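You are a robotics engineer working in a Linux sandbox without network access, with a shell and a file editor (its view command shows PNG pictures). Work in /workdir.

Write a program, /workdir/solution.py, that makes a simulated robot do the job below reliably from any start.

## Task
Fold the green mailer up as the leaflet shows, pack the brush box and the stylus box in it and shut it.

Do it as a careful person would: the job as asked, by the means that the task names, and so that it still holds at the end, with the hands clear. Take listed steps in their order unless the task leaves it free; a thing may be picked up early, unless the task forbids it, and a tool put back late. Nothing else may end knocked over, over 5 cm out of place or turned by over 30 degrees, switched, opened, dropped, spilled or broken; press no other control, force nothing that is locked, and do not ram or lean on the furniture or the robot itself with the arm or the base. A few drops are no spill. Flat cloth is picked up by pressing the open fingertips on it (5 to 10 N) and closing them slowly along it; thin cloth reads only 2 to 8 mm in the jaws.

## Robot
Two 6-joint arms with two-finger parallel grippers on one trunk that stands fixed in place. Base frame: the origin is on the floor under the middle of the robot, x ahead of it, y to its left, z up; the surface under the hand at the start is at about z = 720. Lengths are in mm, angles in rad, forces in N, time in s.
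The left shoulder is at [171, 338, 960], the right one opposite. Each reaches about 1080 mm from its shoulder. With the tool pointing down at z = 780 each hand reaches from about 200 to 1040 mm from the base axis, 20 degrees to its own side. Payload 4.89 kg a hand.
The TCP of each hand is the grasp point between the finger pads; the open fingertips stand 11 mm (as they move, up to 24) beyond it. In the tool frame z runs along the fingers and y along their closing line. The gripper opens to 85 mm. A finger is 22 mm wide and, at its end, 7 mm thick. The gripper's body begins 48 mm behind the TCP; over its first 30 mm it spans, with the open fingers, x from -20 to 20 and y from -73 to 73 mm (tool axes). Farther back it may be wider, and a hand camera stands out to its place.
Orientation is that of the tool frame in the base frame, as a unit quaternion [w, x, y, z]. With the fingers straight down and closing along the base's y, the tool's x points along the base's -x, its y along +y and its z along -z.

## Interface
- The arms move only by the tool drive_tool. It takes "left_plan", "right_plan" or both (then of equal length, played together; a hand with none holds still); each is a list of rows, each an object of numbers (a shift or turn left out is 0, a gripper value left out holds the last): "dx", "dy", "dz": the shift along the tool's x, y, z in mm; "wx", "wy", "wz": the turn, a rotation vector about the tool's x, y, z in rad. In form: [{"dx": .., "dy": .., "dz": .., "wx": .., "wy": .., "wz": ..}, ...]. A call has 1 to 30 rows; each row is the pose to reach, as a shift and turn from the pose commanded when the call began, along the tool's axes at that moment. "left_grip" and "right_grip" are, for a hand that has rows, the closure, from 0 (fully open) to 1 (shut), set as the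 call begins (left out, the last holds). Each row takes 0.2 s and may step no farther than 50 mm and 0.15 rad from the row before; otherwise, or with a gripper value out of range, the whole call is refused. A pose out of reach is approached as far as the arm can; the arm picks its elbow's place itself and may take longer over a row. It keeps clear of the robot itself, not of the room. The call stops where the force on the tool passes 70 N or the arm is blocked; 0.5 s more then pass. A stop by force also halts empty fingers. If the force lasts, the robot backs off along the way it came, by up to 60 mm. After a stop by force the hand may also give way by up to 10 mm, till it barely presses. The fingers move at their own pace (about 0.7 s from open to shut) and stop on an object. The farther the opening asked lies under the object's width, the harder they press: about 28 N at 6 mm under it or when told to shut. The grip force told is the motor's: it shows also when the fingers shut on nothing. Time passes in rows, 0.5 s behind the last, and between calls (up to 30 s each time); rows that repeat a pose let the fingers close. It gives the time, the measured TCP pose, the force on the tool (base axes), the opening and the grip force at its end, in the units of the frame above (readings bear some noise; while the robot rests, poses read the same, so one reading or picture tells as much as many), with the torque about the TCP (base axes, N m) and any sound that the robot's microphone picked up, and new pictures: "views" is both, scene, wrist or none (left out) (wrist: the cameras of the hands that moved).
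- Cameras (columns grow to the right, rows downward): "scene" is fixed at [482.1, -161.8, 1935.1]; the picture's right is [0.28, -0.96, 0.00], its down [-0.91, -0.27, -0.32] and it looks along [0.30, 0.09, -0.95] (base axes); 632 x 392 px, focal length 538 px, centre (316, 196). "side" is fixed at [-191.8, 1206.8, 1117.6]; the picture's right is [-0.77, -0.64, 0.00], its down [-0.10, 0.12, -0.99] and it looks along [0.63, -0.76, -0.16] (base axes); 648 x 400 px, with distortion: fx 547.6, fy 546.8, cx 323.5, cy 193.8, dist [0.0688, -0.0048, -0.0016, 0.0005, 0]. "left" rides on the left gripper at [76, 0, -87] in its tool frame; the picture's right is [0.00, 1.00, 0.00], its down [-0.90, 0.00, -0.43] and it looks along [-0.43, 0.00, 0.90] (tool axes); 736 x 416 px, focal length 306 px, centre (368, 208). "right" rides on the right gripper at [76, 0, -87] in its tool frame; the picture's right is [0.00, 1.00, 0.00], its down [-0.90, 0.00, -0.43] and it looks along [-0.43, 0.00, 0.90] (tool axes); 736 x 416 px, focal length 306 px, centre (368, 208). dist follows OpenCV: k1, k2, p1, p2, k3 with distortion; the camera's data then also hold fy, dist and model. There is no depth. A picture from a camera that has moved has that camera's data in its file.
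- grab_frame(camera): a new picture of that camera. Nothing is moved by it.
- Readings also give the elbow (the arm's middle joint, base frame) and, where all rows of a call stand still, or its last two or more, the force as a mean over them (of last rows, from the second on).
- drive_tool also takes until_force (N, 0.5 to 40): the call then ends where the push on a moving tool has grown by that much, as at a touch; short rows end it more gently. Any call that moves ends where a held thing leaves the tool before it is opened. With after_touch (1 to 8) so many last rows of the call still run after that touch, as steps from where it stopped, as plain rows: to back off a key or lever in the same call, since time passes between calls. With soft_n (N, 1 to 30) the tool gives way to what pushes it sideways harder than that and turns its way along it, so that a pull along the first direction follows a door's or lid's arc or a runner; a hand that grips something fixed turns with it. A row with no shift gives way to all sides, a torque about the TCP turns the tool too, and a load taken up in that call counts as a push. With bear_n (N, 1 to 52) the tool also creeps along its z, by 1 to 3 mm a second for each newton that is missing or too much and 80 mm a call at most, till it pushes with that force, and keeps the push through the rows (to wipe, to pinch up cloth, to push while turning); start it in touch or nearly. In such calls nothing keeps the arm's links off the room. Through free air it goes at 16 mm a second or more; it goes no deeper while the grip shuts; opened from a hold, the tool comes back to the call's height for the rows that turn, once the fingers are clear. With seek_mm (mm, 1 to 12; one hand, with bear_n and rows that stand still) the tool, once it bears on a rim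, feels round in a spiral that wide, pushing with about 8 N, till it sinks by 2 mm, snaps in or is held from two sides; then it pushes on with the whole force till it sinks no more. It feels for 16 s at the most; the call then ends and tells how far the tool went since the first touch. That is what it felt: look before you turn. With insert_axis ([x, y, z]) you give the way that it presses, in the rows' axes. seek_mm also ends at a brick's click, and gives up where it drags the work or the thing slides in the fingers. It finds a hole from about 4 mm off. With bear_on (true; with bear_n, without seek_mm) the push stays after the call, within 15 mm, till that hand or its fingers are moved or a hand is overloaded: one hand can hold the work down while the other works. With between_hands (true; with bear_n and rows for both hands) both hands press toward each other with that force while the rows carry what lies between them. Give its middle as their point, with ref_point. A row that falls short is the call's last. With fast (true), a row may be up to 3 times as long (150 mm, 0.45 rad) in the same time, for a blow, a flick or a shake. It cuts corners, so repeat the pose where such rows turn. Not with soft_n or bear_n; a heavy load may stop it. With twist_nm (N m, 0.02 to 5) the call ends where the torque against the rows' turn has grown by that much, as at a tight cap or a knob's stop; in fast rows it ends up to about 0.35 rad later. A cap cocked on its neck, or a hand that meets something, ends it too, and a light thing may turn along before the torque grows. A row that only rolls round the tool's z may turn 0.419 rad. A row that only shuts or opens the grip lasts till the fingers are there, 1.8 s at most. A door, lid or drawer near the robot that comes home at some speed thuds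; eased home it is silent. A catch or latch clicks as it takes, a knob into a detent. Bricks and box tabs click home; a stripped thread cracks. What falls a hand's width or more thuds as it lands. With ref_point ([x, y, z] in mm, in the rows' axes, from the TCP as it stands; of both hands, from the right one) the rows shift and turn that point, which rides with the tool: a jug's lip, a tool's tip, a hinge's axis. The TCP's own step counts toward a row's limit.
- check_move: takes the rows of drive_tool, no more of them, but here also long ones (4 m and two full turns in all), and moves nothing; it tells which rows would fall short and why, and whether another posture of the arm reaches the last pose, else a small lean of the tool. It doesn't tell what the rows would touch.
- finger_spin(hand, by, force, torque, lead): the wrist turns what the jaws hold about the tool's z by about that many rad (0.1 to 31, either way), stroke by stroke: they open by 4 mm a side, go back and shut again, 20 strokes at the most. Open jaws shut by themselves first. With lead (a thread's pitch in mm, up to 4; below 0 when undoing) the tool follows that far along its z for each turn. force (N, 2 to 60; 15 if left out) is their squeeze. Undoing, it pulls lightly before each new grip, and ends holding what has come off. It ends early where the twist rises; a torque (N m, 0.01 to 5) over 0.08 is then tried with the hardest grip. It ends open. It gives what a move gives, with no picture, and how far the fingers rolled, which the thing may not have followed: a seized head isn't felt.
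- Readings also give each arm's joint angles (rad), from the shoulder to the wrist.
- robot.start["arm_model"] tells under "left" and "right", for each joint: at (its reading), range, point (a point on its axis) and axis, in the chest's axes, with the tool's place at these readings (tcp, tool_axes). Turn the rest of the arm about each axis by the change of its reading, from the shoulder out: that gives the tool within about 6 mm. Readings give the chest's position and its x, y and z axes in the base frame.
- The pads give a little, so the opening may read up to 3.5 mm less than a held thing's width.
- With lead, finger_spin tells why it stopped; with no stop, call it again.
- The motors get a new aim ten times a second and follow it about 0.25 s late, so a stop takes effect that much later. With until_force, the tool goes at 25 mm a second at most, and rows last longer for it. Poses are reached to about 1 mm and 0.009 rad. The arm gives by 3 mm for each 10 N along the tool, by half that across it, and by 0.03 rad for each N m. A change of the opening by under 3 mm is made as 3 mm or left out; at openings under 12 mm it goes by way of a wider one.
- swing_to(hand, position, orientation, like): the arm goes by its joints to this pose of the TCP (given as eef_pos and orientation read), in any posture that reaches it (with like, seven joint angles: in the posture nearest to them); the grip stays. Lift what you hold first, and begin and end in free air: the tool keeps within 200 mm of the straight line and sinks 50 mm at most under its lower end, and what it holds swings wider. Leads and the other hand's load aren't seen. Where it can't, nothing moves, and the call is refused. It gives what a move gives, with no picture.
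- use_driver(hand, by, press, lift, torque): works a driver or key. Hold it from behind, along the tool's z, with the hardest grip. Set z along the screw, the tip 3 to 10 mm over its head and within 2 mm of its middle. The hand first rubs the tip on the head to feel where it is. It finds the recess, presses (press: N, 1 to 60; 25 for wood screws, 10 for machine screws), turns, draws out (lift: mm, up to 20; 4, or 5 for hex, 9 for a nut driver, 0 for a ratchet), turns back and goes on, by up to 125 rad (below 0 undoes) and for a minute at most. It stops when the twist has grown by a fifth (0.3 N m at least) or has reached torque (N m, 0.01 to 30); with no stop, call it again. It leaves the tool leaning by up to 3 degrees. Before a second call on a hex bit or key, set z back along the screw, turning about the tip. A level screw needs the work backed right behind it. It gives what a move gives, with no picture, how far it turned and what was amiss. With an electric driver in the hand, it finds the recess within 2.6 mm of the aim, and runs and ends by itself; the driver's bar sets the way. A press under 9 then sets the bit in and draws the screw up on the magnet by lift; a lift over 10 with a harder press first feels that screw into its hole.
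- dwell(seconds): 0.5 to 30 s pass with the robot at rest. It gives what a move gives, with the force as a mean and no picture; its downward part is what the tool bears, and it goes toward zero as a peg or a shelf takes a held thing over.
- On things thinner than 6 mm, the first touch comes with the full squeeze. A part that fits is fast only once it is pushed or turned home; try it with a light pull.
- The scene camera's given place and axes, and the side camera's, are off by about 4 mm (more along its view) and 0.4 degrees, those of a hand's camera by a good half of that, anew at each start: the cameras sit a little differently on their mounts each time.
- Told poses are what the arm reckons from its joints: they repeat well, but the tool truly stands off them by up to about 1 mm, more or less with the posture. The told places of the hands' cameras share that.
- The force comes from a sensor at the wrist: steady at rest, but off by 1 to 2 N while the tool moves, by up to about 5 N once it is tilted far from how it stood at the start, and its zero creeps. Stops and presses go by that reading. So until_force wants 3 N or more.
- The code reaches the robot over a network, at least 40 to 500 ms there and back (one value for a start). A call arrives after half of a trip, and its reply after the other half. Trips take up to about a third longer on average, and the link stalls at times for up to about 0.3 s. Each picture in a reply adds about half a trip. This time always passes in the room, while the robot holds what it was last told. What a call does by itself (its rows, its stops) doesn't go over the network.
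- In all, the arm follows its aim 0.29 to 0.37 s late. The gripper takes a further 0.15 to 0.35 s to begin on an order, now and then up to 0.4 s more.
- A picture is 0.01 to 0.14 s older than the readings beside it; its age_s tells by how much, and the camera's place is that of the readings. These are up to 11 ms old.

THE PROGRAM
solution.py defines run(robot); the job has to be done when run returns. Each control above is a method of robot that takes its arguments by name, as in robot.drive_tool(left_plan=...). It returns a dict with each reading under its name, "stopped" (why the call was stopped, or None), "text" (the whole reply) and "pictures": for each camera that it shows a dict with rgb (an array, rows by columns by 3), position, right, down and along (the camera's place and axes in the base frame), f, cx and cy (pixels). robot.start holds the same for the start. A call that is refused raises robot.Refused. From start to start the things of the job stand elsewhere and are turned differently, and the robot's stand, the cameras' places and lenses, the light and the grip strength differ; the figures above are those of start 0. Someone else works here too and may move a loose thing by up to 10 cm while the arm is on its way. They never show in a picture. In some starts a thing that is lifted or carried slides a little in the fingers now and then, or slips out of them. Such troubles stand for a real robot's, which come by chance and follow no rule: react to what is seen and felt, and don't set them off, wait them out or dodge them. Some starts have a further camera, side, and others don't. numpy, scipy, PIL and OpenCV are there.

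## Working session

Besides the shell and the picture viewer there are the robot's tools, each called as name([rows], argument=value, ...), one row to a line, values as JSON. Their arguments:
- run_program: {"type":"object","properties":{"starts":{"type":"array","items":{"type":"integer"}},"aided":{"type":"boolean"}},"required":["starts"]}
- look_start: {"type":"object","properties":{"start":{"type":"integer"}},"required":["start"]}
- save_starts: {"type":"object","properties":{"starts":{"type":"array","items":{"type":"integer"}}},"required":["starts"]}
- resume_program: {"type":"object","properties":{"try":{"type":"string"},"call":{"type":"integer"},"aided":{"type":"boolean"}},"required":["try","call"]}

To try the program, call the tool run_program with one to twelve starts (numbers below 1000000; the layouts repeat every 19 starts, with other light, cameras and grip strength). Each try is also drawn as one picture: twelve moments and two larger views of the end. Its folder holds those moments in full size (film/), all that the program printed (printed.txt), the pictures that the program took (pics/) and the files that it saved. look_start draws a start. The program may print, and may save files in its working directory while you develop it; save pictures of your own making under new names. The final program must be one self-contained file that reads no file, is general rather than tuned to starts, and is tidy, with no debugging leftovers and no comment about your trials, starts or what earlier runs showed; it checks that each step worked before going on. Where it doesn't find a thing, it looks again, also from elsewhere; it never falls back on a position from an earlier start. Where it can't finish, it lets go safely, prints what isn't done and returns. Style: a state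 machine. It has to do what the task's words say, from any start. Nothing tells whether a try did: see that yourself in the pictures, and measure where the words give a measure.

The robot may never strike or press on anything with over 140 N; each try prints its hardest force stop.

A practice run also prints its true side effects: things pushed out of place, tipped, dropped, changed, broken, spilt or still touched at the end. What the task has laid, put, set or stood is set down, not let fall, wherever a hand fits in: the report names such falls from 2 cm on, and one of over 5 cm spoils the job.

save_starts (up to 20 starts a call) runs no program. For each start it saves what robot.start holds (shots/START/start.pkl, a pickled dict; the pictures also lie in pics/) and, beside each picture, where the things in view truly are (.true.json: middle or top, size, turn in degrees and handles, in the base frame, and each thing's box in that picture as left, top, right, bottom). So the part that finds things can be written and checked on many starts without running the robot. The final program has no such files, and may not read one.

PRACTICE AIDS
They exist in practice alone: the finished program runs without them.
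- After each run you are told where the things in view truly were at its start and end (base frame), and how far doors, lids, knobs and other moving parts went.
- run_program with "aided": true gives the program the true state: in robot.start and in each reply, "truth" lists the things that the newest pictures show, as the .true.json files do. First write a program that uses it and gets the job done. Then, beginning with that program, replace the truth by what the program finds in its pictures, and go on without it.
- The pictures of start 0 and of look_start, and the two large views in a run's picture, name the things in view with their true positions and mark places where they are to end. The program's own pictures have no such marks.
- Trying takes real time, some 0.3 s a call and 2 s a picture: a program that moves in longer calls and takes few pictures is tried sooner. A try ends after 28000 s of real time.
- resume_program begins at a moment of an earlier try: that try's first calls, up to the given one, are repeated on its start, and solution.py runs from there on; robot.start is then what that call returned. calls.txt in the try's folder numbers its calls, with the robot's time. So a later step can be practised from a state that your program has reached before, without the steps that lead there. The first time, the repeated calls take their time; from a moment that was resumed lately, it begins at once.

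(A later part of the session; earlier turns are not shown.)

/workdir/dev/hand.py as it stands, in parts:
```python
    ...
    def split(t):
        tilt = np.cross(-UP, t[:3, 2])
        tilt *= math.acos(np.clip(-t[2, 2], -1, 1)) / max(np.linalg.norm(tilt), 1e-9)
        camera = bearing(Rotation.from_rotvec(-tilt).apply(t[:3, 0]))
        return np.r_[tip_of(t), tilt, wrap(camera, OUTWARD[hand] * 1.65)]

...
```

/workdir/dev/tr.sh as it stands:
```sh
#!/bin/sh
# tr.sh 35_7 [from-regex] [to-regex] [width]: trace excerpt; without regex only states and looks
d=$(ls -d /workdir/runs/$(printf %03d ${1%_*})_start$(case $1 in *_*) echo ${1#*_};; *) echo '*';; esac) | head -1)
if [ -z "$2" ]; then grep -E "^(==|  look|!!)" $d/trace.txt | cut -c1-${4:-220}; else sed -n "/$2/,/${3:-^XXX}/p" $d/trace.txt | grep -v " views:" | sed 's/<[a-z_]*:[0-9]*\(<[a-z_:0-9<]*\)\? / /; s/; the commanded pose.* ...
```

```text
truly, parts that move: green mailer right lid wing turns from 90 (shut) to 0 (open) degrees: 0 at the start, 0 to 93.2 on the way, 88.9 at the end; green mailer tuck flap turns from 90 (shut) to 0 (open) degrees: -0 at the start, -0 to 118 on the way, 89.8 at the end; green mailer lid turns from 90 (shut) to 0 (open) degrees: -0 at the start, -57.7 to 89.8 on the way, 89.8 at the end; green mailer right back ear turns from 90 (shut) to 0 (open) degrees: 0 at the start, -22.1 to 154.1 on the way, 89.5 at the end; green mailer left inner wall turns from 90 (shut) to 0 (open) degrees: -0 at the start, -0 to 106.3 on the way, 86.7 at the end; green mailer left wall top turns from 90 (shut) to 0 (open) degrees: -0 at the start, -0 to 95.4 on the way, 92.6 at the end; green mailer back wall turns from 90 (shut) to 0 (open) degrees: -0 at the start, -0 to 145.8 on the way,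 91.1 at the end; green mailer left outer wall turns from 90 (shut) to 0 (open) degrees: -0 at the start, -0 to 90.5 on the way, 89.5 at the end
DONE
t855 fmax37 repeats: {'place the blank': 2}

start 33: the program ran to its end; ended at 873 s after 271 calls; force stops 0; side effects: none; picture: runs/047_start33/film.png
truly, at the start (base frame, mm): green mailer middle [774.0, 55.0, 721.0], turned 24.0 degrees; brush box middle [911.0, -320.0, 729.0], turned 73.0 degrees; green mailer inside top [772.0, 59.0, 723.0], turned 24.0 degrees; stylus box middle [949.0, 271.0, 729.0], turned -107.0 degrees; green mailer left front ear middle [709.0, -61.0, 721.0], turned to -0.0 degrees (shut 90.0, open 0.0); green mailer left inner wall middle [609.0, -19.0, 721.0], turned to -0.0 degrees (shut 90.0, open 0.0); green mailer left wall top middle [637.0, -7.0, 721.0], turned to -0.0 degrees (shut 90.0, open 0.0); green mailer left outer wall middle [667.0, 7.0, 721.0], turned to -0.0 degrees (shut 90.0, open 0.0); green mailer front wall middle [807.0, -18.0, 721.0], turned to 0.0 degrees (shut 90.0, open 0.0); green mailer left back ear middle [644.0, 83.0, 721.0], turned to 0.0 degrees (shut 90.0, open 0.0)
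truly, at the end (base frame, mm): green mailer middle [685.0, -22.0, 721.0], turned -59.0 degrees; brush box middle [708.0, -9.0, 732.0], turned 122.0 degrees; green mailer inside top [688.0, -20.0, 723.0], turned -59.0 degrees; stylus box middle [670.0, -30.0, 732.0], turned -59.0 degrees; green mailer left wall top middle [641.0, 50.0, 779.0], turned to 93.3 degrees (shut 90.0, open 0.0); green mailer right wall top middle [729.0, -95.0, 779.0], turned to 90.5 degrees (shut 90.0, open 0.0); green mailer left lid wing middle [645.0, 44.0, 758.0], turned to 88.9 degrees (shut 90.0, open 0.0); green mailer left front ear middle [615.0, 35.0, 749.0], turned to 89.4 degrees (shut 90.0, open 0.0); green mailer right lid wing middle [725.0, -88.0, 758.0], turned to 88.9 degrees (shut 90.0, open 0.0); green mailer right front ear middle [704.0, -110.0, 749.0], turned to 89.4 degrees (shut 90.0, open 0.0); green mailer left outer wall middle [639.0, 53.0, 751.0], turned to 89.5 degrees (shut 90.0, open 0.0); green mailer left inner wall middle [643.0, 47.0, 751.0], turned to 86.0 degrees (shut 90.0, open 0.0); green mailer right outer wall middle [731.0, -98.0, 751.0], turned to 89.5 degrees (shut 90.0, open 0.0); green mailer right inner wall middle [727.0, -92.0, 751.0], turned to 88.8 degrees (shut 90.0, open 0.0); green mailer lid middle [685.0, -22.0, 779.0], turned to 89.6 degrees (shut 90.0, open 0.0); green mailer left back ear middle [665.0, 65.0, 749.0], turned to 89.5 degrees (shut 90.0, open 0.0)
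truly, parts that move: green mailer left front ear turns from 90 (shut) to 0 (open) degrees: -0 at the start, -44.6 to 156.6 on the way, 89.4 at the end; green mailer left inner wall turns from 90 (shut) to 0 (open) degrees: -0 at the start, -0 to 107.2 on the way, 86 at the end; green mailer left wall top turns from 90 (shut) to 0 (open) degrees: -0 at the start, -0 to 96 on the way, 93.3 at the end; green mailer left outer wall turns from 90 (shut) to 0 (open) degrees: -0 at the start, -0 to 90.5 on the way, 89.5 at the end; green mailer front wall turns from 90 (shut) to 0 (open) degrees: 0 at the start, 0 to 150.9 on the way, 89.1 at the end; green mailer left back ear turns from 90 (shut) to 0 (open) degrees: 0 at the start, -22.7 to 153.1 on the way, 89.5 at the end; green mailer right back ear turns from 90 (shut) to 0 (open) degrees: 0 at the start, -22.7 to 152.5 on the way, 89.5 at the end; green mailer right wall top turns from 90 (shut) to 0 (open) degrees: -0 at the start, -0.4 to 98.6 on the way, 90.5 at the end
DONE
t873 fmax36 repeats: {'place the blank': 2}

start 34: the program ran to its end; ended at 839 s after 285 calls; force stops 0; side effects: none; picture: runs/047_start34/film.png
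truly, at the start (base frame, mm): green mailer middle [790.0, 53.0, 721.0], turned 141.0 degrees; brush box middle [921.0, -234.0, 729.0], turned 63.0 degrees; green mailer inside top [788.0, 50.0, 723.0], turned 141.0 degrees; stylus box middle [918.0, 222.0, 729.0], turned -69.0 degrees; green mailer tuck flap middle [642.0, -128.0, 721.0], turned to -0.0 degrees (shut 90.0, open 0.0); green mailer left lid wing middle [766.0, -132.0, 721.0], turned to 0.0 degrees (shut 90.0, open 0.0); green mailer lid middle [690.0, -70.0, 721.0], turned to -0.0 degrees (shut 90.0, open 0.0); green mailer right inner wall middle [650.0, 168.0, 721.0], turned to -0.0 degrees (shut 90.0, open 0.0); green mailer right wall top middle [674.0, 148.0, 721.0], turned to -0.0 degrees (shut 90.0, open 0.0); green mailer right outer wall middle [699.0, 128.0, 721.0], turned to -0.0 degrees (shut 90.0, open 0.0); green mailer left back ear middle [824.0, -76.0, 721.0], turned to 0.0 degrees (shut 90.0, open 0.0); green mailer right front ear middle [757.0, 183.0, 721.0], turned to -0.0 degrees (shut 90.0, open 0.0); green mailer back wall middle [739.0, -9.0, 721.0], turned to -0.0 degrees (shut 90.0, open 0.0); green mailer right lid wing middle [613.0, -8.0, 721.0], turned to 0.0 degrees (shut 90.0, open 0.0); green mailer right back ear middle [657.0, 60.0, 721.0], turned to 0.0 degrees (shut 90.0, open 0.0); green mailer left outer wall middle [882.0, -21.0, 721.0], turned to -0.0 degrees (shut 90.0, open 0.0)
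truly, at the end (base frame, mm): green mailer middle [683.0, -19.0, 721.0], turned -57.0 degrees; brush box middle [711.0, -5.0, 732.0], turned 123.0 degrees; green mailer inside top [686.0, -17.0, 723.0], turned -57.0 degrees; stylus box middle [669.0, -27.0, 732.0], turned -57.0 degrees; green mailer left wall top middle [636.0, 52.0, 779.0], turned to 93.5 degrees (shut 90.0, open 0.0); green mailer right wall top middle [729.0, -91.0, 779.0], turned to 94.7 degrees (shut 90.0, open 0.0); green mailer left lid wing middle [641.0, 46.0, 757.0], turned to 88.9 degrees (shut 90.0, open 0.0); green mailer left front ear middle [612.0, 36.0, 749.0], turned to 89.4 degrees (shut 90.0, open 0.0); green mailer right lid wing middle [725.0, -84.0, 757.0], turned to 88.9 degrees (shut 90.0, open 0.0); green mailer right front ear middle [704.0, -107.0, 749.0], turned to 89.4 degrees (shut 90.0, open 0.0); green mailer left outer wall middle [635.0, 55.0, 751.0], turned to 89.5 degrees (shut 90.0, open 0.0); green mailer right outer wall middle [730.0, -94.0, 751.0], turned to 89.5 degrees (shut 90.0, open 0.0); green mailer left inner wall middle [638.0, 49.0, 751.0], turned to 85.8 degrees (shut 90.0, open 0.0); green mailer right inner wall middle [727.0, -88.0, 751.0], turned to 84.6 degrees (shut 90.0, open 0.0); green mailer lid middle [683.0, -19.0, 779.0], turned to 89.7 degrees (shut 90.0, open 0.0); green mailer left back ear middle [660.0, 67.0, 749.0], turned to 89.5 degrees (shut 90.0, open 0.0)
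truly, parts that move: green mailer tuck flap turns from 90 (shut) to 0 (open) degrees: -0 at the start, -0 to 122.6 on the way, 89.9 at the end; green mailer left lid wing turns from 90 (shut) to 0 (open) degrees: 0 at the start, -0.6 to 92.8 on the way, 88.9 at the end; green mailer lid turns from 90 (shut) to 0 (open) degrees: -0 at the start, -57.8 to 89.7 on the way, 89.7 at the end; green mailer right inner wall turns from 90 (shut) to 0 (open) degrees: -0 at the start, -0 to 109.6 on the way, 84.6 at the end; green mailer right wall top turns from 90 (shut) to 0 (open) degrees: -0 at the start, -0.4 to 98.8 on the way, 94.7 at the end; green mailer right outer wall turns from 90 (shut) to 0 (open) degrees: -0 at the start, -0 to 90.5 on the way, 89.5 at the end; green mailer left back ear turns from 90 (shut) to 0 (open) degrees: 0 at the start, -24.3 to 154.3 on the way, 89.5 at the end; green mailer right front ear turns from 90 (shut) to 0 (open) degrees: -0 at the start, -48.5 to 154.8 on the way, 89.4 at the end
DONE
t839 fmax35 repeats: {'place the blank': 2, 'lift the front wall': 2}

start 35: the program ran to its end; ended at 942 s after 295 calls; force stops 0; side effects: none; picture: runs/047_start35/film.png
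truly, at the start (base frame, mm): green mailer middle [817.0, 13.0, 721.0], turned 123.0 degrees; brush box middle [955.0, -315.0, 729.0], turned 36.0 degrees; green mailer inside top [813.0, 10.0, 723.0], turned 123.0 degrees; stylus box middle [956.0, 313.0, 729.0], turned -115.0 degrees; green mailer tuck flap middle [619.0, -113.0, 721.0], turned to -0.0 degrees (shut 90.0, open 0.0); green mailer left lid wing middle [735.0, -156.0, 721.0], turned to 0.0 degrees (shut 90.0, open 0.0); green mailer lid middle [682.0, -73.0, 721.0], turned to -0.0 degrees (shut 90.0, open 0.0); green mailer left back ear middle [808.0, -120.0, 721.0], turned to 0.0 degrees (shut 90.0, open 0.0); green mailer right lid wing middle [629.0, 10.0, 721.0], turned to 0.0 degrees (shut 90.0, open 0.0); green mailer back wall middle [749.0, -31.0, 721.0], turned to -0.0 degrees (shut 90.0, open 0.0)
truly, at the end (base frame, mm): green mailer middle [675.0, -27.0, 721.0], turned -58.0 degrees; brush box middle [702.0, -12.0, 732.0], turned 122.0 degrees; green mailer inside top [679.0, -25.0, 723.0], turned -58.0 degrees; stylus box middle [665.0, -33.0, 732.0], turned -61.0 degrees; green mailer right wall top middle [720.0, -99.0, 779.0], turned to 93.0 degrees (shut 90.0, open 0.0); green mailer left wall top middle [631.0, 46.0, 779.0], turned to 93.6 degrees (shut 90.0, open 0.0); green mailer right lid wing middle [716.0, -93.0, 758.0], turned to 88.9 degrees (shut 90.0, open 0.0); green mailer right front ear middle [695.0, -115.0, 749.0], turned to 89.4 degrees (shut 90.0, open 0.0); green mailer left lid wing middle [635.0, 39.0, 758.0], turned to 88.9 degrees (shut 90.0, open 0.0); green mailer left front ear middle [606.0, 30.0, 749.0], turned to 89.4 degrees (shut 90.0, open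 0.0); green mailer right outer wall middle [722.0, -102.0, 751.0], turned to 89.5 degrees (shut 90.0, open 0.0); green mailer right inner wall middle [718.0, -96.0, 751.0], turned to 86.3 degrees (shut 90.0, open 0.0); green mailer left outer wall middle [629.0, 49.0, 751.0], turned to 89.5 degrees (shut 90.0, open 0.0); green mailer left inner wall middle [633.0, 43.0, 751.0], turned to 85.7 degrees (shut 90.0, open 0.0); green mailer lid middle [676.0, -27.0, 779.0], turned to 89.8 degrees (shut 90.0, open 0.0); green mailer right back ear middle [744.0, -84.0, 749.0], turned to 89.5 degrees (shut 90.0, open 0.0)
truly, parts that move: green mailer tuck flap turns from 90 (shut) to 0 (open) degrees: -0 at the start, -0 to 117.6 on the way, 89.8 at the end; green mailer left lid wing turns from 90 (shut) to 0 (open) degrees: 0 at the start, -0.7 to 91.7 on the way, 88.9 at the end; green mailer lid turns from 90 (shut) to 0 (open) degrees: -0 at the start, -58.4 to 89.8 on the way, 89.8 at the end; green mailer left back ear turns from 90 (shut) to 0 (open) degrees: 0 at the start, -23.6 to 152.5 on the way, 89.5 at the end; green mailer right lid wing turns from 90 (shut) to 0 (open) degrees: 0 at the start, -0.5 to 93.4 on the way, 88.9 at the end; green mailer back wall turns from 90 (shut) to 0 (open) degrees: -0 at the start, -0 to 146.4 on the way, 91.1 at the end; green mailer right front ear turns from 90 (shut) to 0 (open) degrees: -0 at the start, -46.8 to 156.1 on the way, 89.4 at the end; green mailer left wall top turns from 90 (shut) to 0 (open) degrees: -0 at the start, -0 to 94.9 on the way, 93.6 at the end
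DONE
t942 fmax36 repeats: {'place the blank': 2, 'lift the front wall': 3}

start 36: the program ran to its end; ended at 966 s after 283 calls; force stops 0; side effects: none; picture: runs/047_start36/film.png
truly, at the start (base frame, mm): green mailer middle [726.0, 7.0, 721.0], turned -101.0 degrees; brush box middle [861.0, -274.0, 729.0], turned -119.0 degrees; green mailer inside top [730.0, 6.0, 723.0], turned -101.0 degrees; stylus box middle [783.0, 275.0, 729.0], turned -60.0 degrees; green mailer right inner wall middle [693.0, -171.0, 721.0], turned to -0.0 degrees (shut 90.0, open 0.0); green mailer right wall top middle [699.0, -140.0, 721.0], turned to -0.0 degrees (shut 90.0, open 0.0); green mailer right front ear middle [629.0, -84.0, 721.0], turned to -0.0 degrees (shut 90.0, open 0.0); green mailer right outer wall middle [705.0, -108.0, 721.0], turned to -0.0 degrees (shut 90.0, open 0.0); green mailer left front ear middle [668.0, 127.0, 721.0], turned to -0.0 degrees (shut 90.0, open 0.0); green mailer left inner wall middle [759.0, 185.0, 721.0], turned to -0.0 degrees (shut 90.0, open 0.0); green mailer left wall top middle [754.0, 154.0, 721.0], turned to -0.0 degrees (shut 90.0, open 0.0); green mailer right back ear middle [784.0, -113.0, 721.0], turned to 0.0 degrees (shut 90.0, open 0.0); green mailer left outer wall middle [748.0, 123.0, 721.0], turned to -0.0 degrees (shut 90.0, open 0.0); green mailer front wall middle [647.0, 22.0, 721.0], turned to 0.0 degrees (shut 90.0, open 0.0); blue shorts middle [876.0, 433.0, 752.0], its own corners (two of the hem, then the upper outer ends) [[863.0, 387.0, 721.0], [989.0, 399.0, 721.0], [994.0, 507.0, 726.0], [863.0, 533.0, 723.0]], the middle of its top edge [953.0, 458.0, 721.0],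 18% lying open; green mailer right lid wing middle [865.0, -118.0, 721.0], turned to 0.0 degrees (shut 90.0, open 0.0)
truly, at the end (base frame, mm): green mailer middle [683.0, -19.0, 721.0], turned -58.0 degrees; brush box middle [709.0, -5.0, 732.0], turned -58.0 degrees; green mailer inside top [687.0, -17.0, 723.0], turned -58.0 degrees; stylus box middle [671.0, -26.0, 732.0], turned -59.0 degrees; green mailer left wall top middle [638.0, 53.0, 779.0], turned to 93.8 degrees (shut 90.0, open 0.0); green mailer right wall top middle [728.0, -92.0, 779.0], turned to 94.7 degrees (shut 90.0, open 0.0); green mailer left lid wing middle [643.0, 47.0, 758.0], turned to 88.9 degrees (shut 90.0, open 0.0); green mailer right lid wing middle [724.0, -85.0, 758.0], turned to 88.9 degrees (shut 90.0, open 0.0); green mailer left front ear middle [613.0, 38.0, 749.0], turned to 89.4 degrees (shut 90.0, open 0.0); green mailer right front ear middle [703.0, -107.0, 749.0], turned to 89.4 degrees (shut 90.0, open 0.0); green mailer left outer wall middle [637.0, 56.0, 751.0], turned to 89.5 degrees (shut 90.0, open 0.0); green mailer right outer wall middle [730.0, -95.0, 751.0], turned to 89.5 degrees (shut 90.0, open 0.0); green mailer left inner wall middle [640.0, 50.0, 751.0], turned to 85.5 degrees (shut 90.0, open 0.0); green mailer right inner wall middle [726.0, -89.0, 751.0], turned to 84.6 degrees (shut 90.0, open 0.0); green mailer lid middle [684.0, -19.0, 779.0], turned to 89.8 degrees (shut 90.0, open 0.0); green mailer left back ear middle [663.0, 68.0, 749.0], turned to 89.5 degrees (shut 90.0, open 0.0)
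truly, parts that move: green mailer right inner wall turns from 90 (shut) to 0 (open) degrees: -0 at the start, -0 to 108.6 on the way, 84.6 at the end; green mailer right wall top turns from 90 (shut) to 0 (open) degrees: -0 at the start, -0.4 to 98.6 on the way, 94.7 at the end; green mailer right front ear turns from 90 (shut) to 0 (open) degrees: -0 at the start, -44.6 to 154.8 on the way, 89.4 at the end; green mailer right outer wall turns from 90 (shut) to 0 (open) degrees: -0 at the start, -0 to 90.5 on the way, 89.5 at the end; green mailer left front ear turns from 90 (shut) to 0 (open) degrees: -0 at the start, -44.6 to 155.5 on the way, 89.4 at the end; green mailer left inner wall turns from 90 (shut) to 0 (open) degrees: -0 at the start, -0 to 109.3 on the way, 85.5 at the end; green mailer left wall top turns from 90 (shut) to 0 (open) degrees: -0 at the start, -0 to 95.1 on the way, 93.8 at the end; green mailer right back ear turns from 90 (shut) to 0 (open) degrees: 0 at the start, -23.7 to 150.6 on the way, 89.5 at the end
DONE
t966 fmax34 repeats: {'lift the front wall': 3}

start 37: the program ran to its end; ended at 749 s after 248 calls; force stops 0; side effects: none; picture: runs/047_start37/film.png
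truly, at the start (base frame, mm): green mailer middle [835.0, -142.0, 721.0], turned 79.0 degrees; brush box middle [913.0, -414.0, 729.0], turned -40.0 degrees; green mailer inside top [831.0, -141.0, 723.0], turned 79.0 degrees; stylus box middle [867.0, 187.0, 729.0], turned -86.0 degrees; green mailer left lid wing middle [659.0, -207.0, 721.0], turned to 0.0 degrees (shut 90.0, open 0.0); green mailer left back ear middle [736.0, -232.0, 721.0], turned to 0.0 degrees (shut 90.0, open 0.0); green mailer tuck flap middle [605.0, -96.0, 721.0], turned to -0.0 degrees (shut 90.0, open 0.0); green mailer left inner wall middle [799.0, -320.0, 721.0], turned to -0.0 degrees (shut 90.0, open 0.0); green mailer lid middle [678.0, -111.0, 721.0], turned to -0.0 degrees (shut 90.0, open 0.0); green mailer left wall top middle [805.0, -289.0, 721.0], turned to -0.0 degrees (shut 90.0, open 0.0); green mailer left outer wall middle [812.0, -257.0, 721.0], turned to -0.0 degrees (shut 90.0, open 0.0); green mailer back wall middle [756.0, -126.0, 721.0], turned to -0.0 degrees (shut 90.0, open 0.0)
truly, at the end (base frame, mm): green mailer middle [682.0, -29.0, 721.0], turned -58.0 degrees; brush box middle [913.0, -414.0, 729.0], turned -40.0 degrees; green mailer inside top [685.0, -27.0, 723.0], turned -58.0 degrees; stylus box middle [637.0, 330.0, 729.0], turned -85.0 degrees; green mailer tuck flap middle [744.0, 9.0, 903.0], turned to -0.0 degrees (shut 90.0, open 0.0); green mailer right lid wing middle [785.0, -81.0, 829.0], turned to 0.0 degrees (shut 90.0, open 0.0); green mailer left lid wing middle [682.0, 86.0, 829.0], turned to 0.1 degrees (shut 90.0, open 0.0); green mailer right inner wall middle [734.0, -113.0, 783.0], turned to 77.6 degrees (shut 90.0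, open 0.0); green mailer left wall top middle [637.0, 44.0, 779.0], turned to 93.9 degrees (shut 90.0, open 0.0); green mailer right wall top middle [748.0, -135.0, 770.0], turned to 30.5 degrees (shut 90.0, open 0.0); green mailer lid middle [733.0, 3.0, 829.0], turned to -9.0 degrees (shut 90.0, open 0.0); green mailer right front ear middle [702.0, -117.0, 749.0], turned to 88.9 degrees (shut 90.0, open 0.0); green mailer left front ear middle [613.0, 29.0, 749.0], turned to 89.4 degrees (shut 90.0, open 0.0); green mailer left outer wall middle [636.0, 47.0, 751.0], turned to 89.5 degrees (shut 90.0, open 0.0); green mailer right outer wall middle [738.0, -120.0, 744.0], turned to 51.3 degrees (shut 90.0, open 0.0); green mailer left inner wall middle [639.0, 41.0, 751.0], turned to 85.4 degrees (shut 90.0, open 0.0)
truly, parts that move: green mailer left lid wing turns from 90 (shut) to 0 (open) degrees: 0 at the start, -0.9 to 2.9 on the way, 0.1 at the end; green mailer left back ear turns from 90 (shut) to 0 (open) degrees: 0 at the start, -22.3 to 152.7 on the way, 89.4 at the end; green mailer tuck flap turns from 90 (shut) to 0 (open) degrees: -0 at the start, -0 to -0 on the way, -0 at the end; green mailer left inner wall turns from 90 (shut) to 0 (open) degrees: -0 at the start, -0 to 108.1 on the way, 85.4 at the end; green mailer lid turns from 90 (shut) to 0 (open) degrees: -0 at the start, -27.3 to 34 on the way, -9 at the end; green mailer left wall top turns from 90 (shut) to 0 (open) degrees: -0 at the start, -0 to 94 on the way, 93.9 at the end; green mailer left outer wall turns from 90 (shut) to 0 (open) degrees: -0 at the start, -0 to 90.5 on the way, 89.5 at the end; green mailer back wall turns from 90 (shut) to 0 (open) degrees: -0 at the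 start, -0 to 145.9 on the way, 89.4 at the end
not done: roll the right side
t749 fmax35 repeats: {'place the blank': 2, 'roll the right side': 3, 'seat the right side': 2}

start 39: the program ran to its end; ended at 832 s after 283 calls; force stops 0; side effects: none; picture: runs/047_start39/film.png
truly, at the start (base frame, mm): green mailer middle [828.0, 85.0, 721.0], turned 84.0 degrees; brush box middle [874.0, -218.0, 729.0], turned 16.0 degrees; green mailer inside top [824.0, 85.0, 723.0], turned 84.0 degrees; stylus box middle [871.0, 349.0, 729.0], turned -108.0 degrees; green mailer right lid wing middle [680.0, 200.0, 721.0], turned to 0.0 degrees (shut 90.0, open 0.0); green mailer right back ear middle [761.0, 200.0, 721.0], turned to 0.0 degrees (shut 90.0, open 0.0); green mailer right inner wall middle [848.0, 265.0, 721.0], turned to -0.0 degrees (shut 90.0, open 0.0); green mailer right wall top middle [844.0, 234.0, 721.0], turned to -0.0 degrees (shut 90.0, open 0.0); blue shorts middle [926.0, 533.0, 752.0], its own corners (two of the hem, then the upper outer ends) [[913.0, 487.0, 721.0], [1039.0, 499.0, 721.0], [1045.0, 607.0, 726.0], [913.0, 633.0, 723.0]], the middle of its top edge [1003.0, 558.0, 721.0], 18% lying open; green mailer right outer wall middle [841.0, 202.0, 721.0], turned to -0.0 degrees (shut 90.0, open 0.0); green mailer left lid wing middle [658.0, 5.0, 721.0], turned to 0.0 degrees (shut 90.0, open 0.0); green mailer left back ear middle [737.0, -13.0, 721.0], turned to 0.0 degrees (shut 90.0, open 0.0); green mailer left inner wall middle [808.0, -95.0, 721.0], turned to -0.0 degrees (shut 90.0, open 0.0); green mailer tuck flap middle [594.0, 111.0, 721.0], turned to -0.0 degrees (shut 90.0, open 0.0);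 green mailer lid middle [669.0, 103.0, 721.0], turned to -0.0 degrees (shut 90.0, open 0.0); green mailer left wall top middle [811.0, -64.0, 721.0], turned to -0.0 degrees (shut 90.0, open 0.0)
truly, at the end (base frame, mm): green mailer middle [680.0, -29.0, 721.0], turned -58.0 degrees; brush box middle [667.0, -401.0, 729.0], turned 15.0 degrees; green mailer inside top [683.0, -27.0, 723.0], turned -58.0 degrees; stylus box middle [871.0, 349.0, 729.0], turned -108.0 degrees; green mailer tuck flap middle [743.0, 10.0, 903.0], turned to -0.0 degrees (shut 90.0, open 0.0); green mailer right lid wing middle [784.0, -80.0, 829.0], turned to 0.0 degrees (shut 90.0, open 0.0); green mailer left lid wing middle [679.0, 86.0, 829.0], turned to 0.9 degrees (shut 90.0, open 0.0); green mailer left wall top middle [635.0, 43.0, 779.0], turned to 93.8 degrees (shut 90.0, open 0.0); green mailer right inner wall middle [759.0, -156.0, 767.0], turned to 53.5 degrees (shut 90.0, open 0.0); green mailer lid middle [732.0, 3.0, 829.0], turned to -8.9 degrees (shut 90.0, open 0.0); green mailer right front ear middle [702.0, -121.0, 749.0], turned to 76.7 degrees (shut 90.0, open 0.0); green mailer left front ear middle [610.0, 28.0, 749.0], turned to 89.4 degrees (shut 90.0, open 0.0); green mailer left outer wall middle [633.0, 46.0, 751.0], turned to 89.5 degrees (shut 90.0, open 0.0); green mailer left inner wall middle [637.0, 40.0, 751.0], turned to 85.5 degrees (shut 90.0, open 0.0); green mailer right wall top middle [758.0, -154.0, 737.0], turned to 24.1 degrees (shut 90.0, open 0.0); green mailer right back ear middle [750.0, -87.0, 749.0], turned to 86.7 degrees (shut 90.0, open 0.0)
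truly, parts that move: green mailer right lid wing turns from 90 (shut) to 0 (open) degrees: 0 at the start, 0 to 0 on the way, 0 at the end; green mailer right back ear turns from 90 (shut) to 0 (open) degrees: 0 at the start, -22.8 to 152.1 on the way, 86.7 at the end; green mailer right inner wall turns from 90 (shut) to 0 (open) degrees: -0 at the start, -0 to 106.6 on the way, 53.5 at the end; green mailer right wall top turns from 90 (shut) to 0 (open) degrees: -0 at the start, -0.4 to 98.3 on the way, 24.1 at the end; green mailer right outer wall turns from 90 (shut) to 0 (open) degrees: -0 at the start, -0 to 90.5 on the way, 13.3 at the end; green mailer left lid wing turns from 90 (shut) to 0 (open) degrees: 0 at the start, -1.1 to 2.1 on the way, 0.9 at the end; green mailer left back ear turns from 90 (shut) to 0 (open) degrees: 0 at the start, -22.8 to 151.7 on the way, 89.4 at the end; green mailer left inner wall turns from 90 (shut) to 0 (open) degrees: -0 at the start, -0 to 109.7 on the way, 85.5 at the end
[226] roll the right side: the mailer does not show where it should
[243] lift the right side: the edge of the card was not felt
[258] lift the right side: the edge of the card was not felt
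[275] lift the right side: the edge of the card was not felt
not done: lift the right side
t831 fmax35 repeats: {'place the blank': 2, 'lift the right side': 4, 'roll the right side': 2}

start 40: the program ran to its end; ended at 838 s after 284 calls; force stops 0; side effects: none; picture: runs/047_start40/film.png
truly, at the start (base frame, mm): green mailer middle [815.0, -143.0, 721.0], turned 139.0 degrees; brush box middle [864.0, -417.0, 729.0], turned 142.0 degrees; green mailer inside top [812.0, -146.0, 723.0], turned 139.0 degrees; stylus box middle [833.0, 150.0, 729.0], turned -57.0 degrees; green mailer tuck flap middle [661.0, -320.0, 721.0], turned to -0.0 degrees (shut 90.0, open 0.0); green mailer right inner wall middle [678.0, -24.0, 721.0], turned to -0.0 degrees (shut 90.0, open 0.0); green mailer right wall top middle [702.0, -45.0, 721.0], turned to -0.0 degrees (shut 90.0, open 0.0); green mailer right lid wing middle [636.0, -199.0, 721.0], turned to 0.0 degrees (shut 90.0, open 0.0); green mailer lid middle [710.0, -264.0, 721.0], turned to -0.0 degrees (shut 90.0, open 0.0); green mailer right front ear middle [786.0, -13.0, 721.0], turned to -0.0 degrees (shut 90.0, open 0.0); green mailer right outer wall middle [726.0, -66.0, 721.0], turned to -0.0 degrees (shut 90.0, open 0.0); green mailer left lid wing middle [784.0, -328.0, 721.0], turned to 0.0 degrees (shut 90.0, open 0.0); green mailer right back ear middle [682.0, -132.0, 721.0], turned to 0.0 degrees (shut 90.0, open 0.0); green mailer back wall middle [762.0, -204.0, 721.0], turned to -0.0 degrees (shut 90.0, open 0.0); blue shorts middle [926.0, 333.0, 752.0], its own corners (two of the hem, then the upper outer ends) [[913.0, 287.0, 721.0], [1039.0, 299.0, 721.0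], [1044.0, 407.0, 726.0], [913.0, 433.0, 723.0]], the middle of its top edge [1003.0, 358.0, 721.0], 18% lying open
truly, at the end (base frame, mm): green mailer middle [672.0, -28.0, 721.0], turned -59.0 degrees; brush box middle [699.0, -13.0, 732.0], turned -59.0 degrees; green mailer inside top [675.0, -26.0, 723.0], turned -59.0 degrees; stylus box middle [661.0, -34.0, 732.0], turned -59.0 degrees; green mailer right wall top middle [716.0, -101.0, 780.0], turned to 89.7 degrees (shut 90.0, open 0.0); green mailer left wall top middle [628.0, 45.0, 779.0], turned to 91.8 degrees (shut 90.0, open 0.0); green mailer right lid wing middle [713.0, -94.0, 757.0], turned to 88.9 degrees (shut 90.0, open 0.0); green mailer right front ear middle [691.0, -116.0, 749.0], turned to 89.4 degrees (shut 90.0, open 0.0); green mailer right outer wall middle [718.0, -104.0, 751.0], turned to 89.5 degrees (shut 90.0, open 0.0); green mailer left lid wing middle [632.0, 38.0, 757.0], turned to 88.8 degrees (shut 90.0, open 0.0); green mailer left front ear middle [603.0, 29.0, 749.0], turned to 89.4 degrees (shut 90.0, open 0.0); green mailer right inner wall middle [714.0, -98.0, 751.0], turned to 89.6 degrees (shut 90.0, open 0.0); green mailer lid middle [672.0, -28.0, 778.0], turned to 90.0 degrees (shut 90.0, open 0.0); green mailer left outer wall middle [626.0, 48.0, 751.0], turned to 89.5 degrees (shut 90.0, open 0.0); green mailer left inner wall middle [630.0, 42.0, 751.0], turned to 87.5 degrees (shut 90.0, open 0.0); green mailer right back ear middle [740.0, -86.0, 749.0], turned to 89.4 degrees (shut 90.0, open 0.0)
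truly, parts that move: green mailer tuck flap turns from 90 (shut) to 0 (open) degrees: -0 at the start, -0 to 117.5 on the way, 89.6 at the end; green mailer right inner wall turns from 90 (shut) to 0 (open) degrees: -0 at the start, -0 to 109.3 on the way, 89.6 at the end; green mailer right wall top turns from 90 (shut) to 0 (open) degrees: -0 at the start, -0.4 to 98.7 on the way, 89.7 at the end; green mailer right lid wing turns from 90 (shut) to 0 (open) degrees: 0 at the start, 0 to 93.6 on the way, 88.9 at the end; green mailer lid turns from 90 (shut) to 0 (open) degrees: -0 at the start, -55.4 to 90 on the way, 90 at the end; green mailer right front ear turns from 90 (shut) to 0 (open) degrees: -0 at the start, -42.2 to 156.1 on the way, 89.4 at the end; green mailer right outer wall turns from 90 (shut) to 0 (open) degrees: -0 at the start, -0 to 90.5 on the way, 89.5 at the end; green mailer left lid wing turns from 90 (shut) to 0 (open) degrees: 0 at the start, -0.8 to 91.5 on the way, 88.8 at the end
DONE
t838 fmax35 repeats: {'place the blank': 2}
```

```bash
cd /workdir/dev; for s in 37 39 40; do echo "#### $s"; ./tr.sh 47_$s "== roll the right side #1" "== \(roll the right side #2\|lift the right side #2\|lean the\)" 200 | head -48; done
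```

```text
#### 37
== roll the right side #1 call 184 t586
185 t590.8 enter:936 L0 p[-32.5 -51.5  31.6] f[-0.8 -0.5  6.2] g2.9 R16 p[192.4  -6.2  37.9] f[ 0.8  1.9 -0.7] g76.0
186 t593.3 roll_side:1297 L0 p[-32.5 -51.5  31.6] f[ 0.5 -0.1  5.5] g2.9 R8 p[156.4  -6.3  60.3] f[ 0.8  1.9 -1.3] g75.6
187 t595.7 roll_side:1297 L0 p[-32.6 -51.4  31.5] f[-0.9 -0.9  5.9] g2.9 R8 p[117.1  -7.4  76.1] f[ 1.1  2.5 -1. ] g75.6
188 t597.8 roll_side:1297 L0 p[-32.6 -51.4  31.4] f[-0.4 -0.3  5.7] g2.9 R6 p[101.6  -6.5  68.2] f[2.5 1.6 1.4] g76.4
189 t600.2 roll_side:1297 L0 p[-32.8 -51.4  31.4] f[-1.7 -1.   6.2] g2.9 R6 p[84.3 -7.2 64.1] f[ 2.6  2.3 -0.3] g86.1
190 t602.3 roll_side:1297 L0 p[-32.8 -51.4  31.4] f[-1.3 -0.6  5.8] g2.9 R6 p[73.9 -8.1 58.8] f[2.1 1.5 0.4] g85.7
191 t604.7 roll_side:1297 L0 p[-32.4 -51.4  31.3] f[-1.  -0.6  6.1] g2.9 R6 p[67.7 -9.5 48.5] f[1.6 1.  1. ] g70.5
192 t607.1 roll_side:1297 L0 p[-32.4 -51.4  31.3] f[-0.6 -0.4  5.2] g2.9 R6 p[68.7 -9.4 38.3] f[0.8 0.5 2.5] g59.7
193 t609.6 roll_side:1297 L0 p[-32.4 -51.4  31.3] f[-0.  -0.2  5.4] g2.9 R6 p[72.4 -9.7 27.7] f[ 0.2 -0.4  2.2] g48.1
194 t612.1 roll_side:1297 R5 p[ 77.9 -10.1  21.4] f[-0.8 -0.5  0.8] g35.1 STOP row 5 (right hand): the held thing left the tool
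195 t613.1 roll_side:1297 L1 p[-31.9 -51.3  31.2] f[ 0.  -0.7  4.2] g2.9 R1 p[78.5 -9.9 21.2] f[-1.  -0.8  1.3] g35.5
196 t616.1 roll_side:1297 L0 p[-31.8 -51.1  31.3] f[1.7 0.  3.9] g2.9 R5 p[80.4 -9.5 19.4] f[-4.5 -1.2  4.1] g23.6
197 t619.0 roll_side:1297 L0 p[-31.4 -51.1  31.2] f[2.7 0.2 4.3] g2.9 R5 p[82.2 -9.2 19.5] f[-5.8 -2.3  5.1] g19.9
198 t621.3 roll_side:1297 L0 p[-31.4 -51.1  31.2] f[2.2 0.  4.5] g2.9 R5 p[84.4 -9.2 19.8] f[-2.  -0.6  4.8] g14.8
199 t624.2 roll_side:1298 L0 p[-32.  -51.4  31.3] f[ 0.9 -1.   4.8] g2.9 R5 p[84.6 -9.4 20.9] f[ 0.2 -0.5  0. ] g32.5
200 t628.6 leave:940 L0 p[-32.2 -51.4  31.1] f[ 0.1 -0.6  4.5] g2.9 R18 p[136.2 -64.9 290.8] f[0.1 0.5 0.5] g32.5
  look(0.2s) 200: F=90(-1) B=88(-1) lid=-10(+2) lt=94(-4) li=85(+5) rfe=89(-0) rt=71(+19) ri=103(-13) x=678(-0.8) y=-24(+2.0) yaw=-58(-0.3) tuck=?(0) rbe=?(83) ro=?(90)
== seat the right side #1 call 200 t629
201 t632.6 enter:936 L0 p[-31.4 -52.3  31. ] f[-1.  -0.8  4.3] g2.9 R14 p[84.8 -7.6 83.6] f[ 0.4 -0.6  1.1] g0.0
202 t634.1 press:949 L0 p[-31.5 -52.3  31. ] f[-0.6 -0.8  4.3] g2.9 R3 p[84.4 -7.3 69.4] f[ 0.6 -0.6  0.6] g0.0
203 t636.1 press:951 R6 p[84.3 -6.8 64.2] f[-0.7 -4.2 16.1] g0.0
204 t640.0 leave:940 L0 p[-31.5 -52.3  30.9] f[-1.  -1.4  5. ] g2.9 R15 p[135.8 -65.1 290.5] f[ 0.5  0.8 -0.3] g0.0
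  look(0.2s) 204: F=90(-0) B=88(-1) lid=-10(+1) lt=94(-4) li=85(+5) rfe=89(+0) rbe=89(-6) ri=60(+10) x=678(-0.6) y=-23(+1.3) yaw=-58(-0.0) tuck=?(0) ro=?(50) rt=?(16)
== roll the right side #2 call 204 t640
#### 39
== roll the right side #1 call 192 t610
193 t614.6 enter:936 L0 p[-31.5 -51.5  31.1] f[-0.5  0.1  4.5] g2.9 R16 p[193.1  -6.7  37.6] f[0.1 1.7 1.7] g76.3
194 t617.1 roll_side:1297 L0 p[-31.5 -51.4  31.1] f[0.4 0.8 4.8] g2.9 R8 p[157.   -6.6  61. ] f[0.1 1.9 1.8] g76.3
195 t619.6 roll_side:1297 L0 p[-31.5 -51.4  31.1] f[-0.3  1.   4. ] g2.9 R8 p[117.1  -7.4  77.2] f[-0.   1.9  1.9] g76.3
196 t621.7 roll_side:1297 R6 p[102.2  -6.6  68.1] f[1.7 1.8 4.2] g76.9
197 t624.2 roll_side:1297 L0 p[-31.9 -51.8  30.9] f[-1.  -0.1  4.1] g2.9 R6 p[84.7 -7.6 64.3] f[1.9 2.3 2.4] g85.7
198 t626.3 roll_side:1297 L0 p[-32.1 -51.9  30.8] f[-1.   0.6  3.9] g2.9 R6 p[74.3 -8.1 59.4] f[1.6 2.1 2.2] g85.1
199 t629.0 roll_side:1297 R6 p[68.3 -9.1 49.7] f[0.8 1.1 2.4] g70.4
200 t631.5 roll_side:1297 R6 p[68.9 -9.3 38.7] f[0.7 1.1 2.4] g59.6
201 t634.1 roll_side:1297 R6 p[72.9 -9.7 28.3] f[0.3 0.9 3. ] g48.8
202 t636.8 roll_side:1297 R5 p[ 78.1 -10.6  21.5] f[-0.8  0.5  1.5] g35.3 STOP row 5 (right hand): the held thing left the tool
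203 t637.9 roll_side:1297 L1 p[-31.1 -52.   30.4] f[-0.8  0.5  4. ] g2.9 R1 p[79.2 -9.8 21.1] f[-1.2 -0.4  1.5] g35.3
204 t640.2 roll_side:1297 L0 p[-30.9 -52.   30.3] f[1.9 1.  3.7] g2.9 R5 p[80.4 -9.6 19.4] f[-3.8  0.9  4.1] g23.9
205 t643.2 roll_side:1297 L0 p[-30.3 -51.9  30.2] f[4.2 1.7 1.9] g2.9 R5 p[82.5 -9.6 19.4] f[-5.1 -2.3  6. ] g19.3
206 t645.3 roll_side:1297 L0 p[-30.3 -51.9  30.2] f[2.4 0.9 3.9] g2.9 R5 p[83.5 -9.5 19.6] f[-0.9  0.2  4.8] g17.3
207 t647.6 roll_side:1298 R5 p[ 84.6 -10.   18.7] f[-0.5  0.3  1. ] g32.0
208 t652.1 leave:940 L0 p[-31.5 -52.1  30.1] f[-1.1  0.2  3.9] g2.9 R18 p[135.9 -65.8 290.4] f[0.3 0.9 0.5] g32.0
  look(0.2s) 208: F=90(-0) B=89(-1) lid=-10(+1) lt=94(-4) li=85(+5) rfe=89(-0) rbe=89(-4) ri=48(-8) x=678(+0.2) y=-23(+1.5) yaw=-58(-0.2) tuck=?(0) ro=?(49) rt=?(38)
== roll the right side #2 call 208 t652
#### 40
== roll the right side #1 call 182 t566
183 t570.1 enter:936 L0 p[-31.6 -50.9  29.1] f[ 1.6 -0.3  5.4] g2.7 R16 p[192.3  -6.5  36.8] f[0.3 1.1 1.6] g76.3
184 t572.5 roll_side:1297 L0 p[-31.8 -50.8  29. ] f[1.3 0.6 5.3] g2.7 R8 p[157.4  -5.9  59.7] f[-0.   1.6  1. ] g76.3
185 t574.8 roll_side:1297 L0 p[-31.8 -50.8  28.9] f[1.4 0.4 5.5] g2.7 R8 p[116.9  -6.8  76.3] f[0.7 1.  1.8] g76.3
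186 t576.7 roll_side:1297 L0 p[-31.9 -50.9  28.9] f[-0.8 -0.1  5. ] g2.7 R6 p[102.1  -6.2  67.4] f[1.7 1.7 4. ] g76.8
187 t579.0 roll_side:1297 L0 p[-32.  -50.7  28.9] f[-1.5 -0.5  5.3] g2.7 R6 p[84.9 -7.2 63.5] f[2.1 1.4 2.2] g86.0
188 t581.0 roll_side:1297 L0 p[-32.1 -50.7  28.9] f[-1.8 -0.4  7.3] g2.7 R6 p[73.6 -8.2 58.4] f[1.8 0.4 2.9] g85.7
189 t584.4 roll_side:1297 L0 p[-31.9 -50.9  28.8] f[-0.7 -0.4  4.5] g2.7 R6 p[67.7 -9.6 47. ] f[0.2 0.9 2.3] g70.4
190 t586.7 roll_side:1297 L0 p[-31.5 -50.7  28.7] f[-0.6 -0.2  6.1] g2.7 R6 p[68.3 -9.9 37.1] f[1.4 0.4 2.8] g59.7
191 t589.0 roll_side:1297 L0 p[-31.3 -50.9  28.3] f[1.3 0.1 6. ] g2.7 R6 p[ 72.5 -10.   26.9] f[-0.1  0.8  3.2] g48.8
192 t591.2 roll_side:1297 R5 p[77.9 -9.9 20.5] f[-1.3  1.2  1.9] g35.2 STOP row 5 (right hand): the held thing left the tool
193 t593.0 roll_side:1297 L1 p[-30.4 -50.6  29.3] f[ 1.9 -0.2  0.3] g2.7 R1 p[ 77.9 -10.1  21.2] f[-1.4  0.2  1.6] g35.2
194 t595.1 roll_side:1297 R5 p[ 80.7 -10.2  19.9] f[-3.3  0.7  2.7] g23.6
195 t597.7 roll_side:1297 R5 p[ 82.7 -10.2  19.9] f[-3.2  0.2  3.4] g18.9
196 t600.2 roll_side:1297 R5 p[85.5 -9.9 19.8] f[1.9 0.5 6.5] g9.2
197 t602.6 roll_side:1298 R5 p[ 84.6 -10.4  18.9] f[-0.4  0.6  1. ] g32.5
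198 t606.9 leave:940 R18 p[134.5 -66.1 292. ] f[-0.4  0.5  1. ] g32.5 | heard: click
  look(0.1s) 198: lid=-9(-1) lt=94(-4) li=85(+5) rt=80(+10) ri=99(-9) x=684(-0.9) y=-21(+0.9) yaw=-57(-0.1) tuck=?(1)
== lean the lid back #1 call 198 t607
```

```bash
cd /workdir; cat > tmp/roll.py <<'E'
import re,sys,glob
for d in sorted(sum((glob.glob('runs/%s_start*'%r) for r in sys.argv[1:]),[])):
    L=open(d+'/trace.txt').read().split('\n')
    for side in ('left','right'):
        i=next((k for k,l in enumerate(L) if l.startswith('== roll the %s side #1'%side)),None)
        if i is None:continue
        j=next(k for k in range(i,len(L)) if L[k].startswith('  look'))
        H=side[0].upper();rows=[l for l in L[i:j] if 'roll_side' in l or 'leave' in l]
        out=[]
        for l in rows[-5:]:
            m=re.search(H+r'\d+ p\[([^\]]*)\] f\[([^\]]*)\] g([\d.]+)',l)
            p=list(map(float,m[1].split()));f=list(map(float,m[2].split()))
            out.append('g%4.1f x%.1f z%.0f f%+.0f,%+.0f%s'%(float(m[3]),abs(p[0]),p[2],f[0]*(1 if H=='R' else -1),f[2],'!' if 'click' in l else ' '))
        e=re.search(r'x=\d+\((.*?)\) y=-?\d+\((.*?)\)',L[j])
        import math
        ex=float(e[1])*math.cos(math.radians(-58))+float(e[2])*math.sin(math.radians(-58)) if e else 99
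        prev=next(l for l in L[i::-1] if l.startswith('  look'));e=re.search(r'x=\d+\((.*?)\) y=-?\d+\((.*?)\)',prev)
        ex0=float(e[1])*math.cos(math.radians(-58))+float(e[2])*math.sin(math.radians(-58)) if e else 99
        print(d[5:8]+d[14:].rjust(3),H,' | '.join(out[:3]),'!' if '!' in out[3] else '.','!' if '!' in out[4] else '.','ex%+.1f %+.1f'%(ex0,ex),*re.findall(side[0]+r'[oti]=\d+',L[j]),*re.findall(r' ([FB]=\d+)',prev))
E
python3 tmp/roll.py 041 044 047 | sort -k3,3 -s; grep -n "grip" runs/047_start37/calls.txt | sed -n 1,3p | cut -c1-300
```

```text
041  0 L g24.1 x82.3 z20 f-6,+1  | g16.5 x84.5 z20 f-6,+4  | g 9.3 x86.6 z20 f+3,+5  . . ex+1.9 +1.8 lo=90 lt=77 li=102 F=90 B=83
041 10 L g23.6 x80.5 z19 f-6,+0  | g16.8 x82.6 z20 f-4,+2  | g 9.2 x85.1 z19 f+4,+4  . . ex+1.3 +1.1 lo=90 lt=78 li=101 F=90 B=84
041  2 L g22.4 x81.1 z19 f-5,+2  | g16.8 x83.6 z19 f-3,+4  | g 9.2 x85.7 z19 f+4,+6  . . ex+2.4 +1.9 lo=90 lt=78 li=102 F=90 B=83
041  3 L g21.6 x80.6 z20 f-6,+3  | g16.5 x83.3 z20 f-3,+7  | g 9.2 x85.5 z20 f+3,+8  . . ex+1.3 +1.1 lo=90 lt=77 li=102 F=90 B=83
044 20 L g24.0 x81.3 z19 f-5,+1  | g18.8 x82.9 z19 f-5,+2  | g 9.2 x86.0 z19 f+2,+6  . . ex+1.8 +1.1 lo=90 lt=79 li=100 F=90 B=84
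044 23 L g23.7 x81.9 z19 f-4,+2  | g18.3 x83.9 z19 f-3,+2  | g 9.7 x87.0 z18 f+5,+5  . . ex+1.5 +0.9 lo=90 lt=80 li=99 F=90 B=84
044 24 L g22.2 x80.6 z20 f-4,+4  | g15.6 x83.2 z20 f-0,+6  | g 9.4 x85.1 z20 f+4,+7  . . ex+1.3 +1.2 lo=90 lt=77 li=102 F=90 B=84
044 25 L g23.2 x81.4 z19 f-5,+2  | g18.8 x83.4 z19 f-1,+5  | g13.6 x85.6 z19 f+4,+6  . ! ex+2.2 +2.3 lt=80 li=99 F=90 B=84
044 27 L g23.8 x82.4 z18 f-1,+1  | g16.5 x83.5 z19 f-2,+2  | g 9.2 x85.7 z19 f+4,+5  . . ex+1.3 +1.0 lo=90 lt=79 li=100 F=90 B=84
044 28 L g24.0 x81.2 z19 f-4,+1  | g18.2 x83.9 z19 f-2,+4  | g 9.3 x86.6 z19 f+4,+6  . . ex+1.7 +1.0 lo=90 lt=80 li=100 F=90 B=84
047 30 L g23.6 x82.7 z18 f-3,-1  | g16.0 x83.9 z19 f-4,+1  | g 9.2 x86.0 z19 f+3,+2  . . ex+2.3 +2.7 lo=90 lt=79 li=101 F=90 B=84
047 31 L g22.0 x80.5 z19 f-5,+1  | g15.6 x83.5 z20 f-3,+4  | g 9.2 x85.7 z19 f+3,+5  . . ex+1.4 +1.5 lo=90 lt=77 li=102 F=90 B=83
047 32 L g22.8 x81.0 z20 f-3,+4  | g18.3 x82.8 z20 f-4,+4  | g 9.2 x85.6 z19 f+2,+5  . . ex+1.3 +1.9 lo=90 lt=79 li=100 F=90 B=84
041  0 R g24.4 x82.3 z18 f-7,+1  | g15.9 x84.2 z18 f-2,+3  | g 9.3 x86.9 z19 f+2,+2  . . ex-1.5 -1.4 rt=79 ri=100 F=90 B=88
041 10 R g23.6 x79.9 z19 f-4,+3  | g16.8 x82.8 z19 f-3,+5  | g 9.2 x85.7 z19 f+2,+6  . . ex-1.0 -1.5 rt=79 ri=100 F=90 B=88
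041  2 R g23.2 x81.5 z20 f-4,+4  | g17.2 x83.8 z20 f-3,+8  | g 9.2 x86.4 z20 f+2,+6  . . ex-1.3 +3.3 rt=79 ri=100 F=90 B=88
041  3 R g14.3 x84.9 z17 f-1,+0  | g14.3 x85.0 z18 f-1,-0  | g 9.2 x85.6 z18 f-0,+0! . . ex-0.6 -1.1 rt=82 ri=98 F=90 B=88
044 20 R g24.0 x81.6 z19 f-5,+1  | g20.4 x83.1 z19 f-4,+4  | g 9.2 x87.4 z20 f+4,+4  . . ex-2.2 -2.3 rt=80 ri=99 F=90 B=88
044 23 R g23.2 x80.9 z20 f-3,+4  | g19.2 x83.1 z20 f-4,+6  | g15.3 x84.8 z20 f+1,+6  ! . ex-0.9 -0.8 rt=80 ri=99 F=90 B=88
044 24 R g22.6 x81.0 z20 f-4,+4  | g17.2 x83.8 z21 f-1,+6  | g 9.4 x86.4 z21 f+3,+6  . . ex-1.6 -2.0 rt=79 ri=100 F=90 B=88
044 25 R g24.0 x81.0 z20 f-6,+4  | g19.2 x83.0 z20 f-6,+4  | g 9.6 x86.7 z20 f+1,+6  . ! ex-1.1 -1.0 rt=80 ri=99 F=90 B=88
044 27 R g23.8 x82.2 z18 f-2,+0  | g17.5 x83.2 z18 f-3,+2  | g 9.2 x86.4 z18 f+3,+3  . . ex-1.3 -2.2 rt=80 ri=99 F=90 B=88
044 28 R g24.0 x81.8 z19 f-4,+2  | g18.2 x82.7 z19 f-7,+4  | g 9.3 x85.7 z19 f-1,+4  . . ex-0.7 -0.3 rt=80 ri=99 F=90 B=88
047 30 R g24.0 x80.1 z19 f-6,+4  | g17.6 x82.3 z20 f-4,+6  | g 9.2 x85.0 z20 f+0,+6  . . ex-0.8 -0.9 rt=80 ri=100 F=90 B=88
047 31 R g24.4 x80.1 z20 f-6,+3  | g18.8 x81.9 z20 f-7,+4  | g 9.2 x85.2 z20 f-0,+5  . . ex-0.3 -0.9 rt=80 ri=99 F=90 B=88Traceback (most recent call last):
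  File "/workdir/tmp/roll.py", line 12, in <module>
    p=list(map(float,m[1].split()));f=list(map(float,m[2].split()))
                     ~^^^
TypeError: 'NoneType' object is not subscriptable
```

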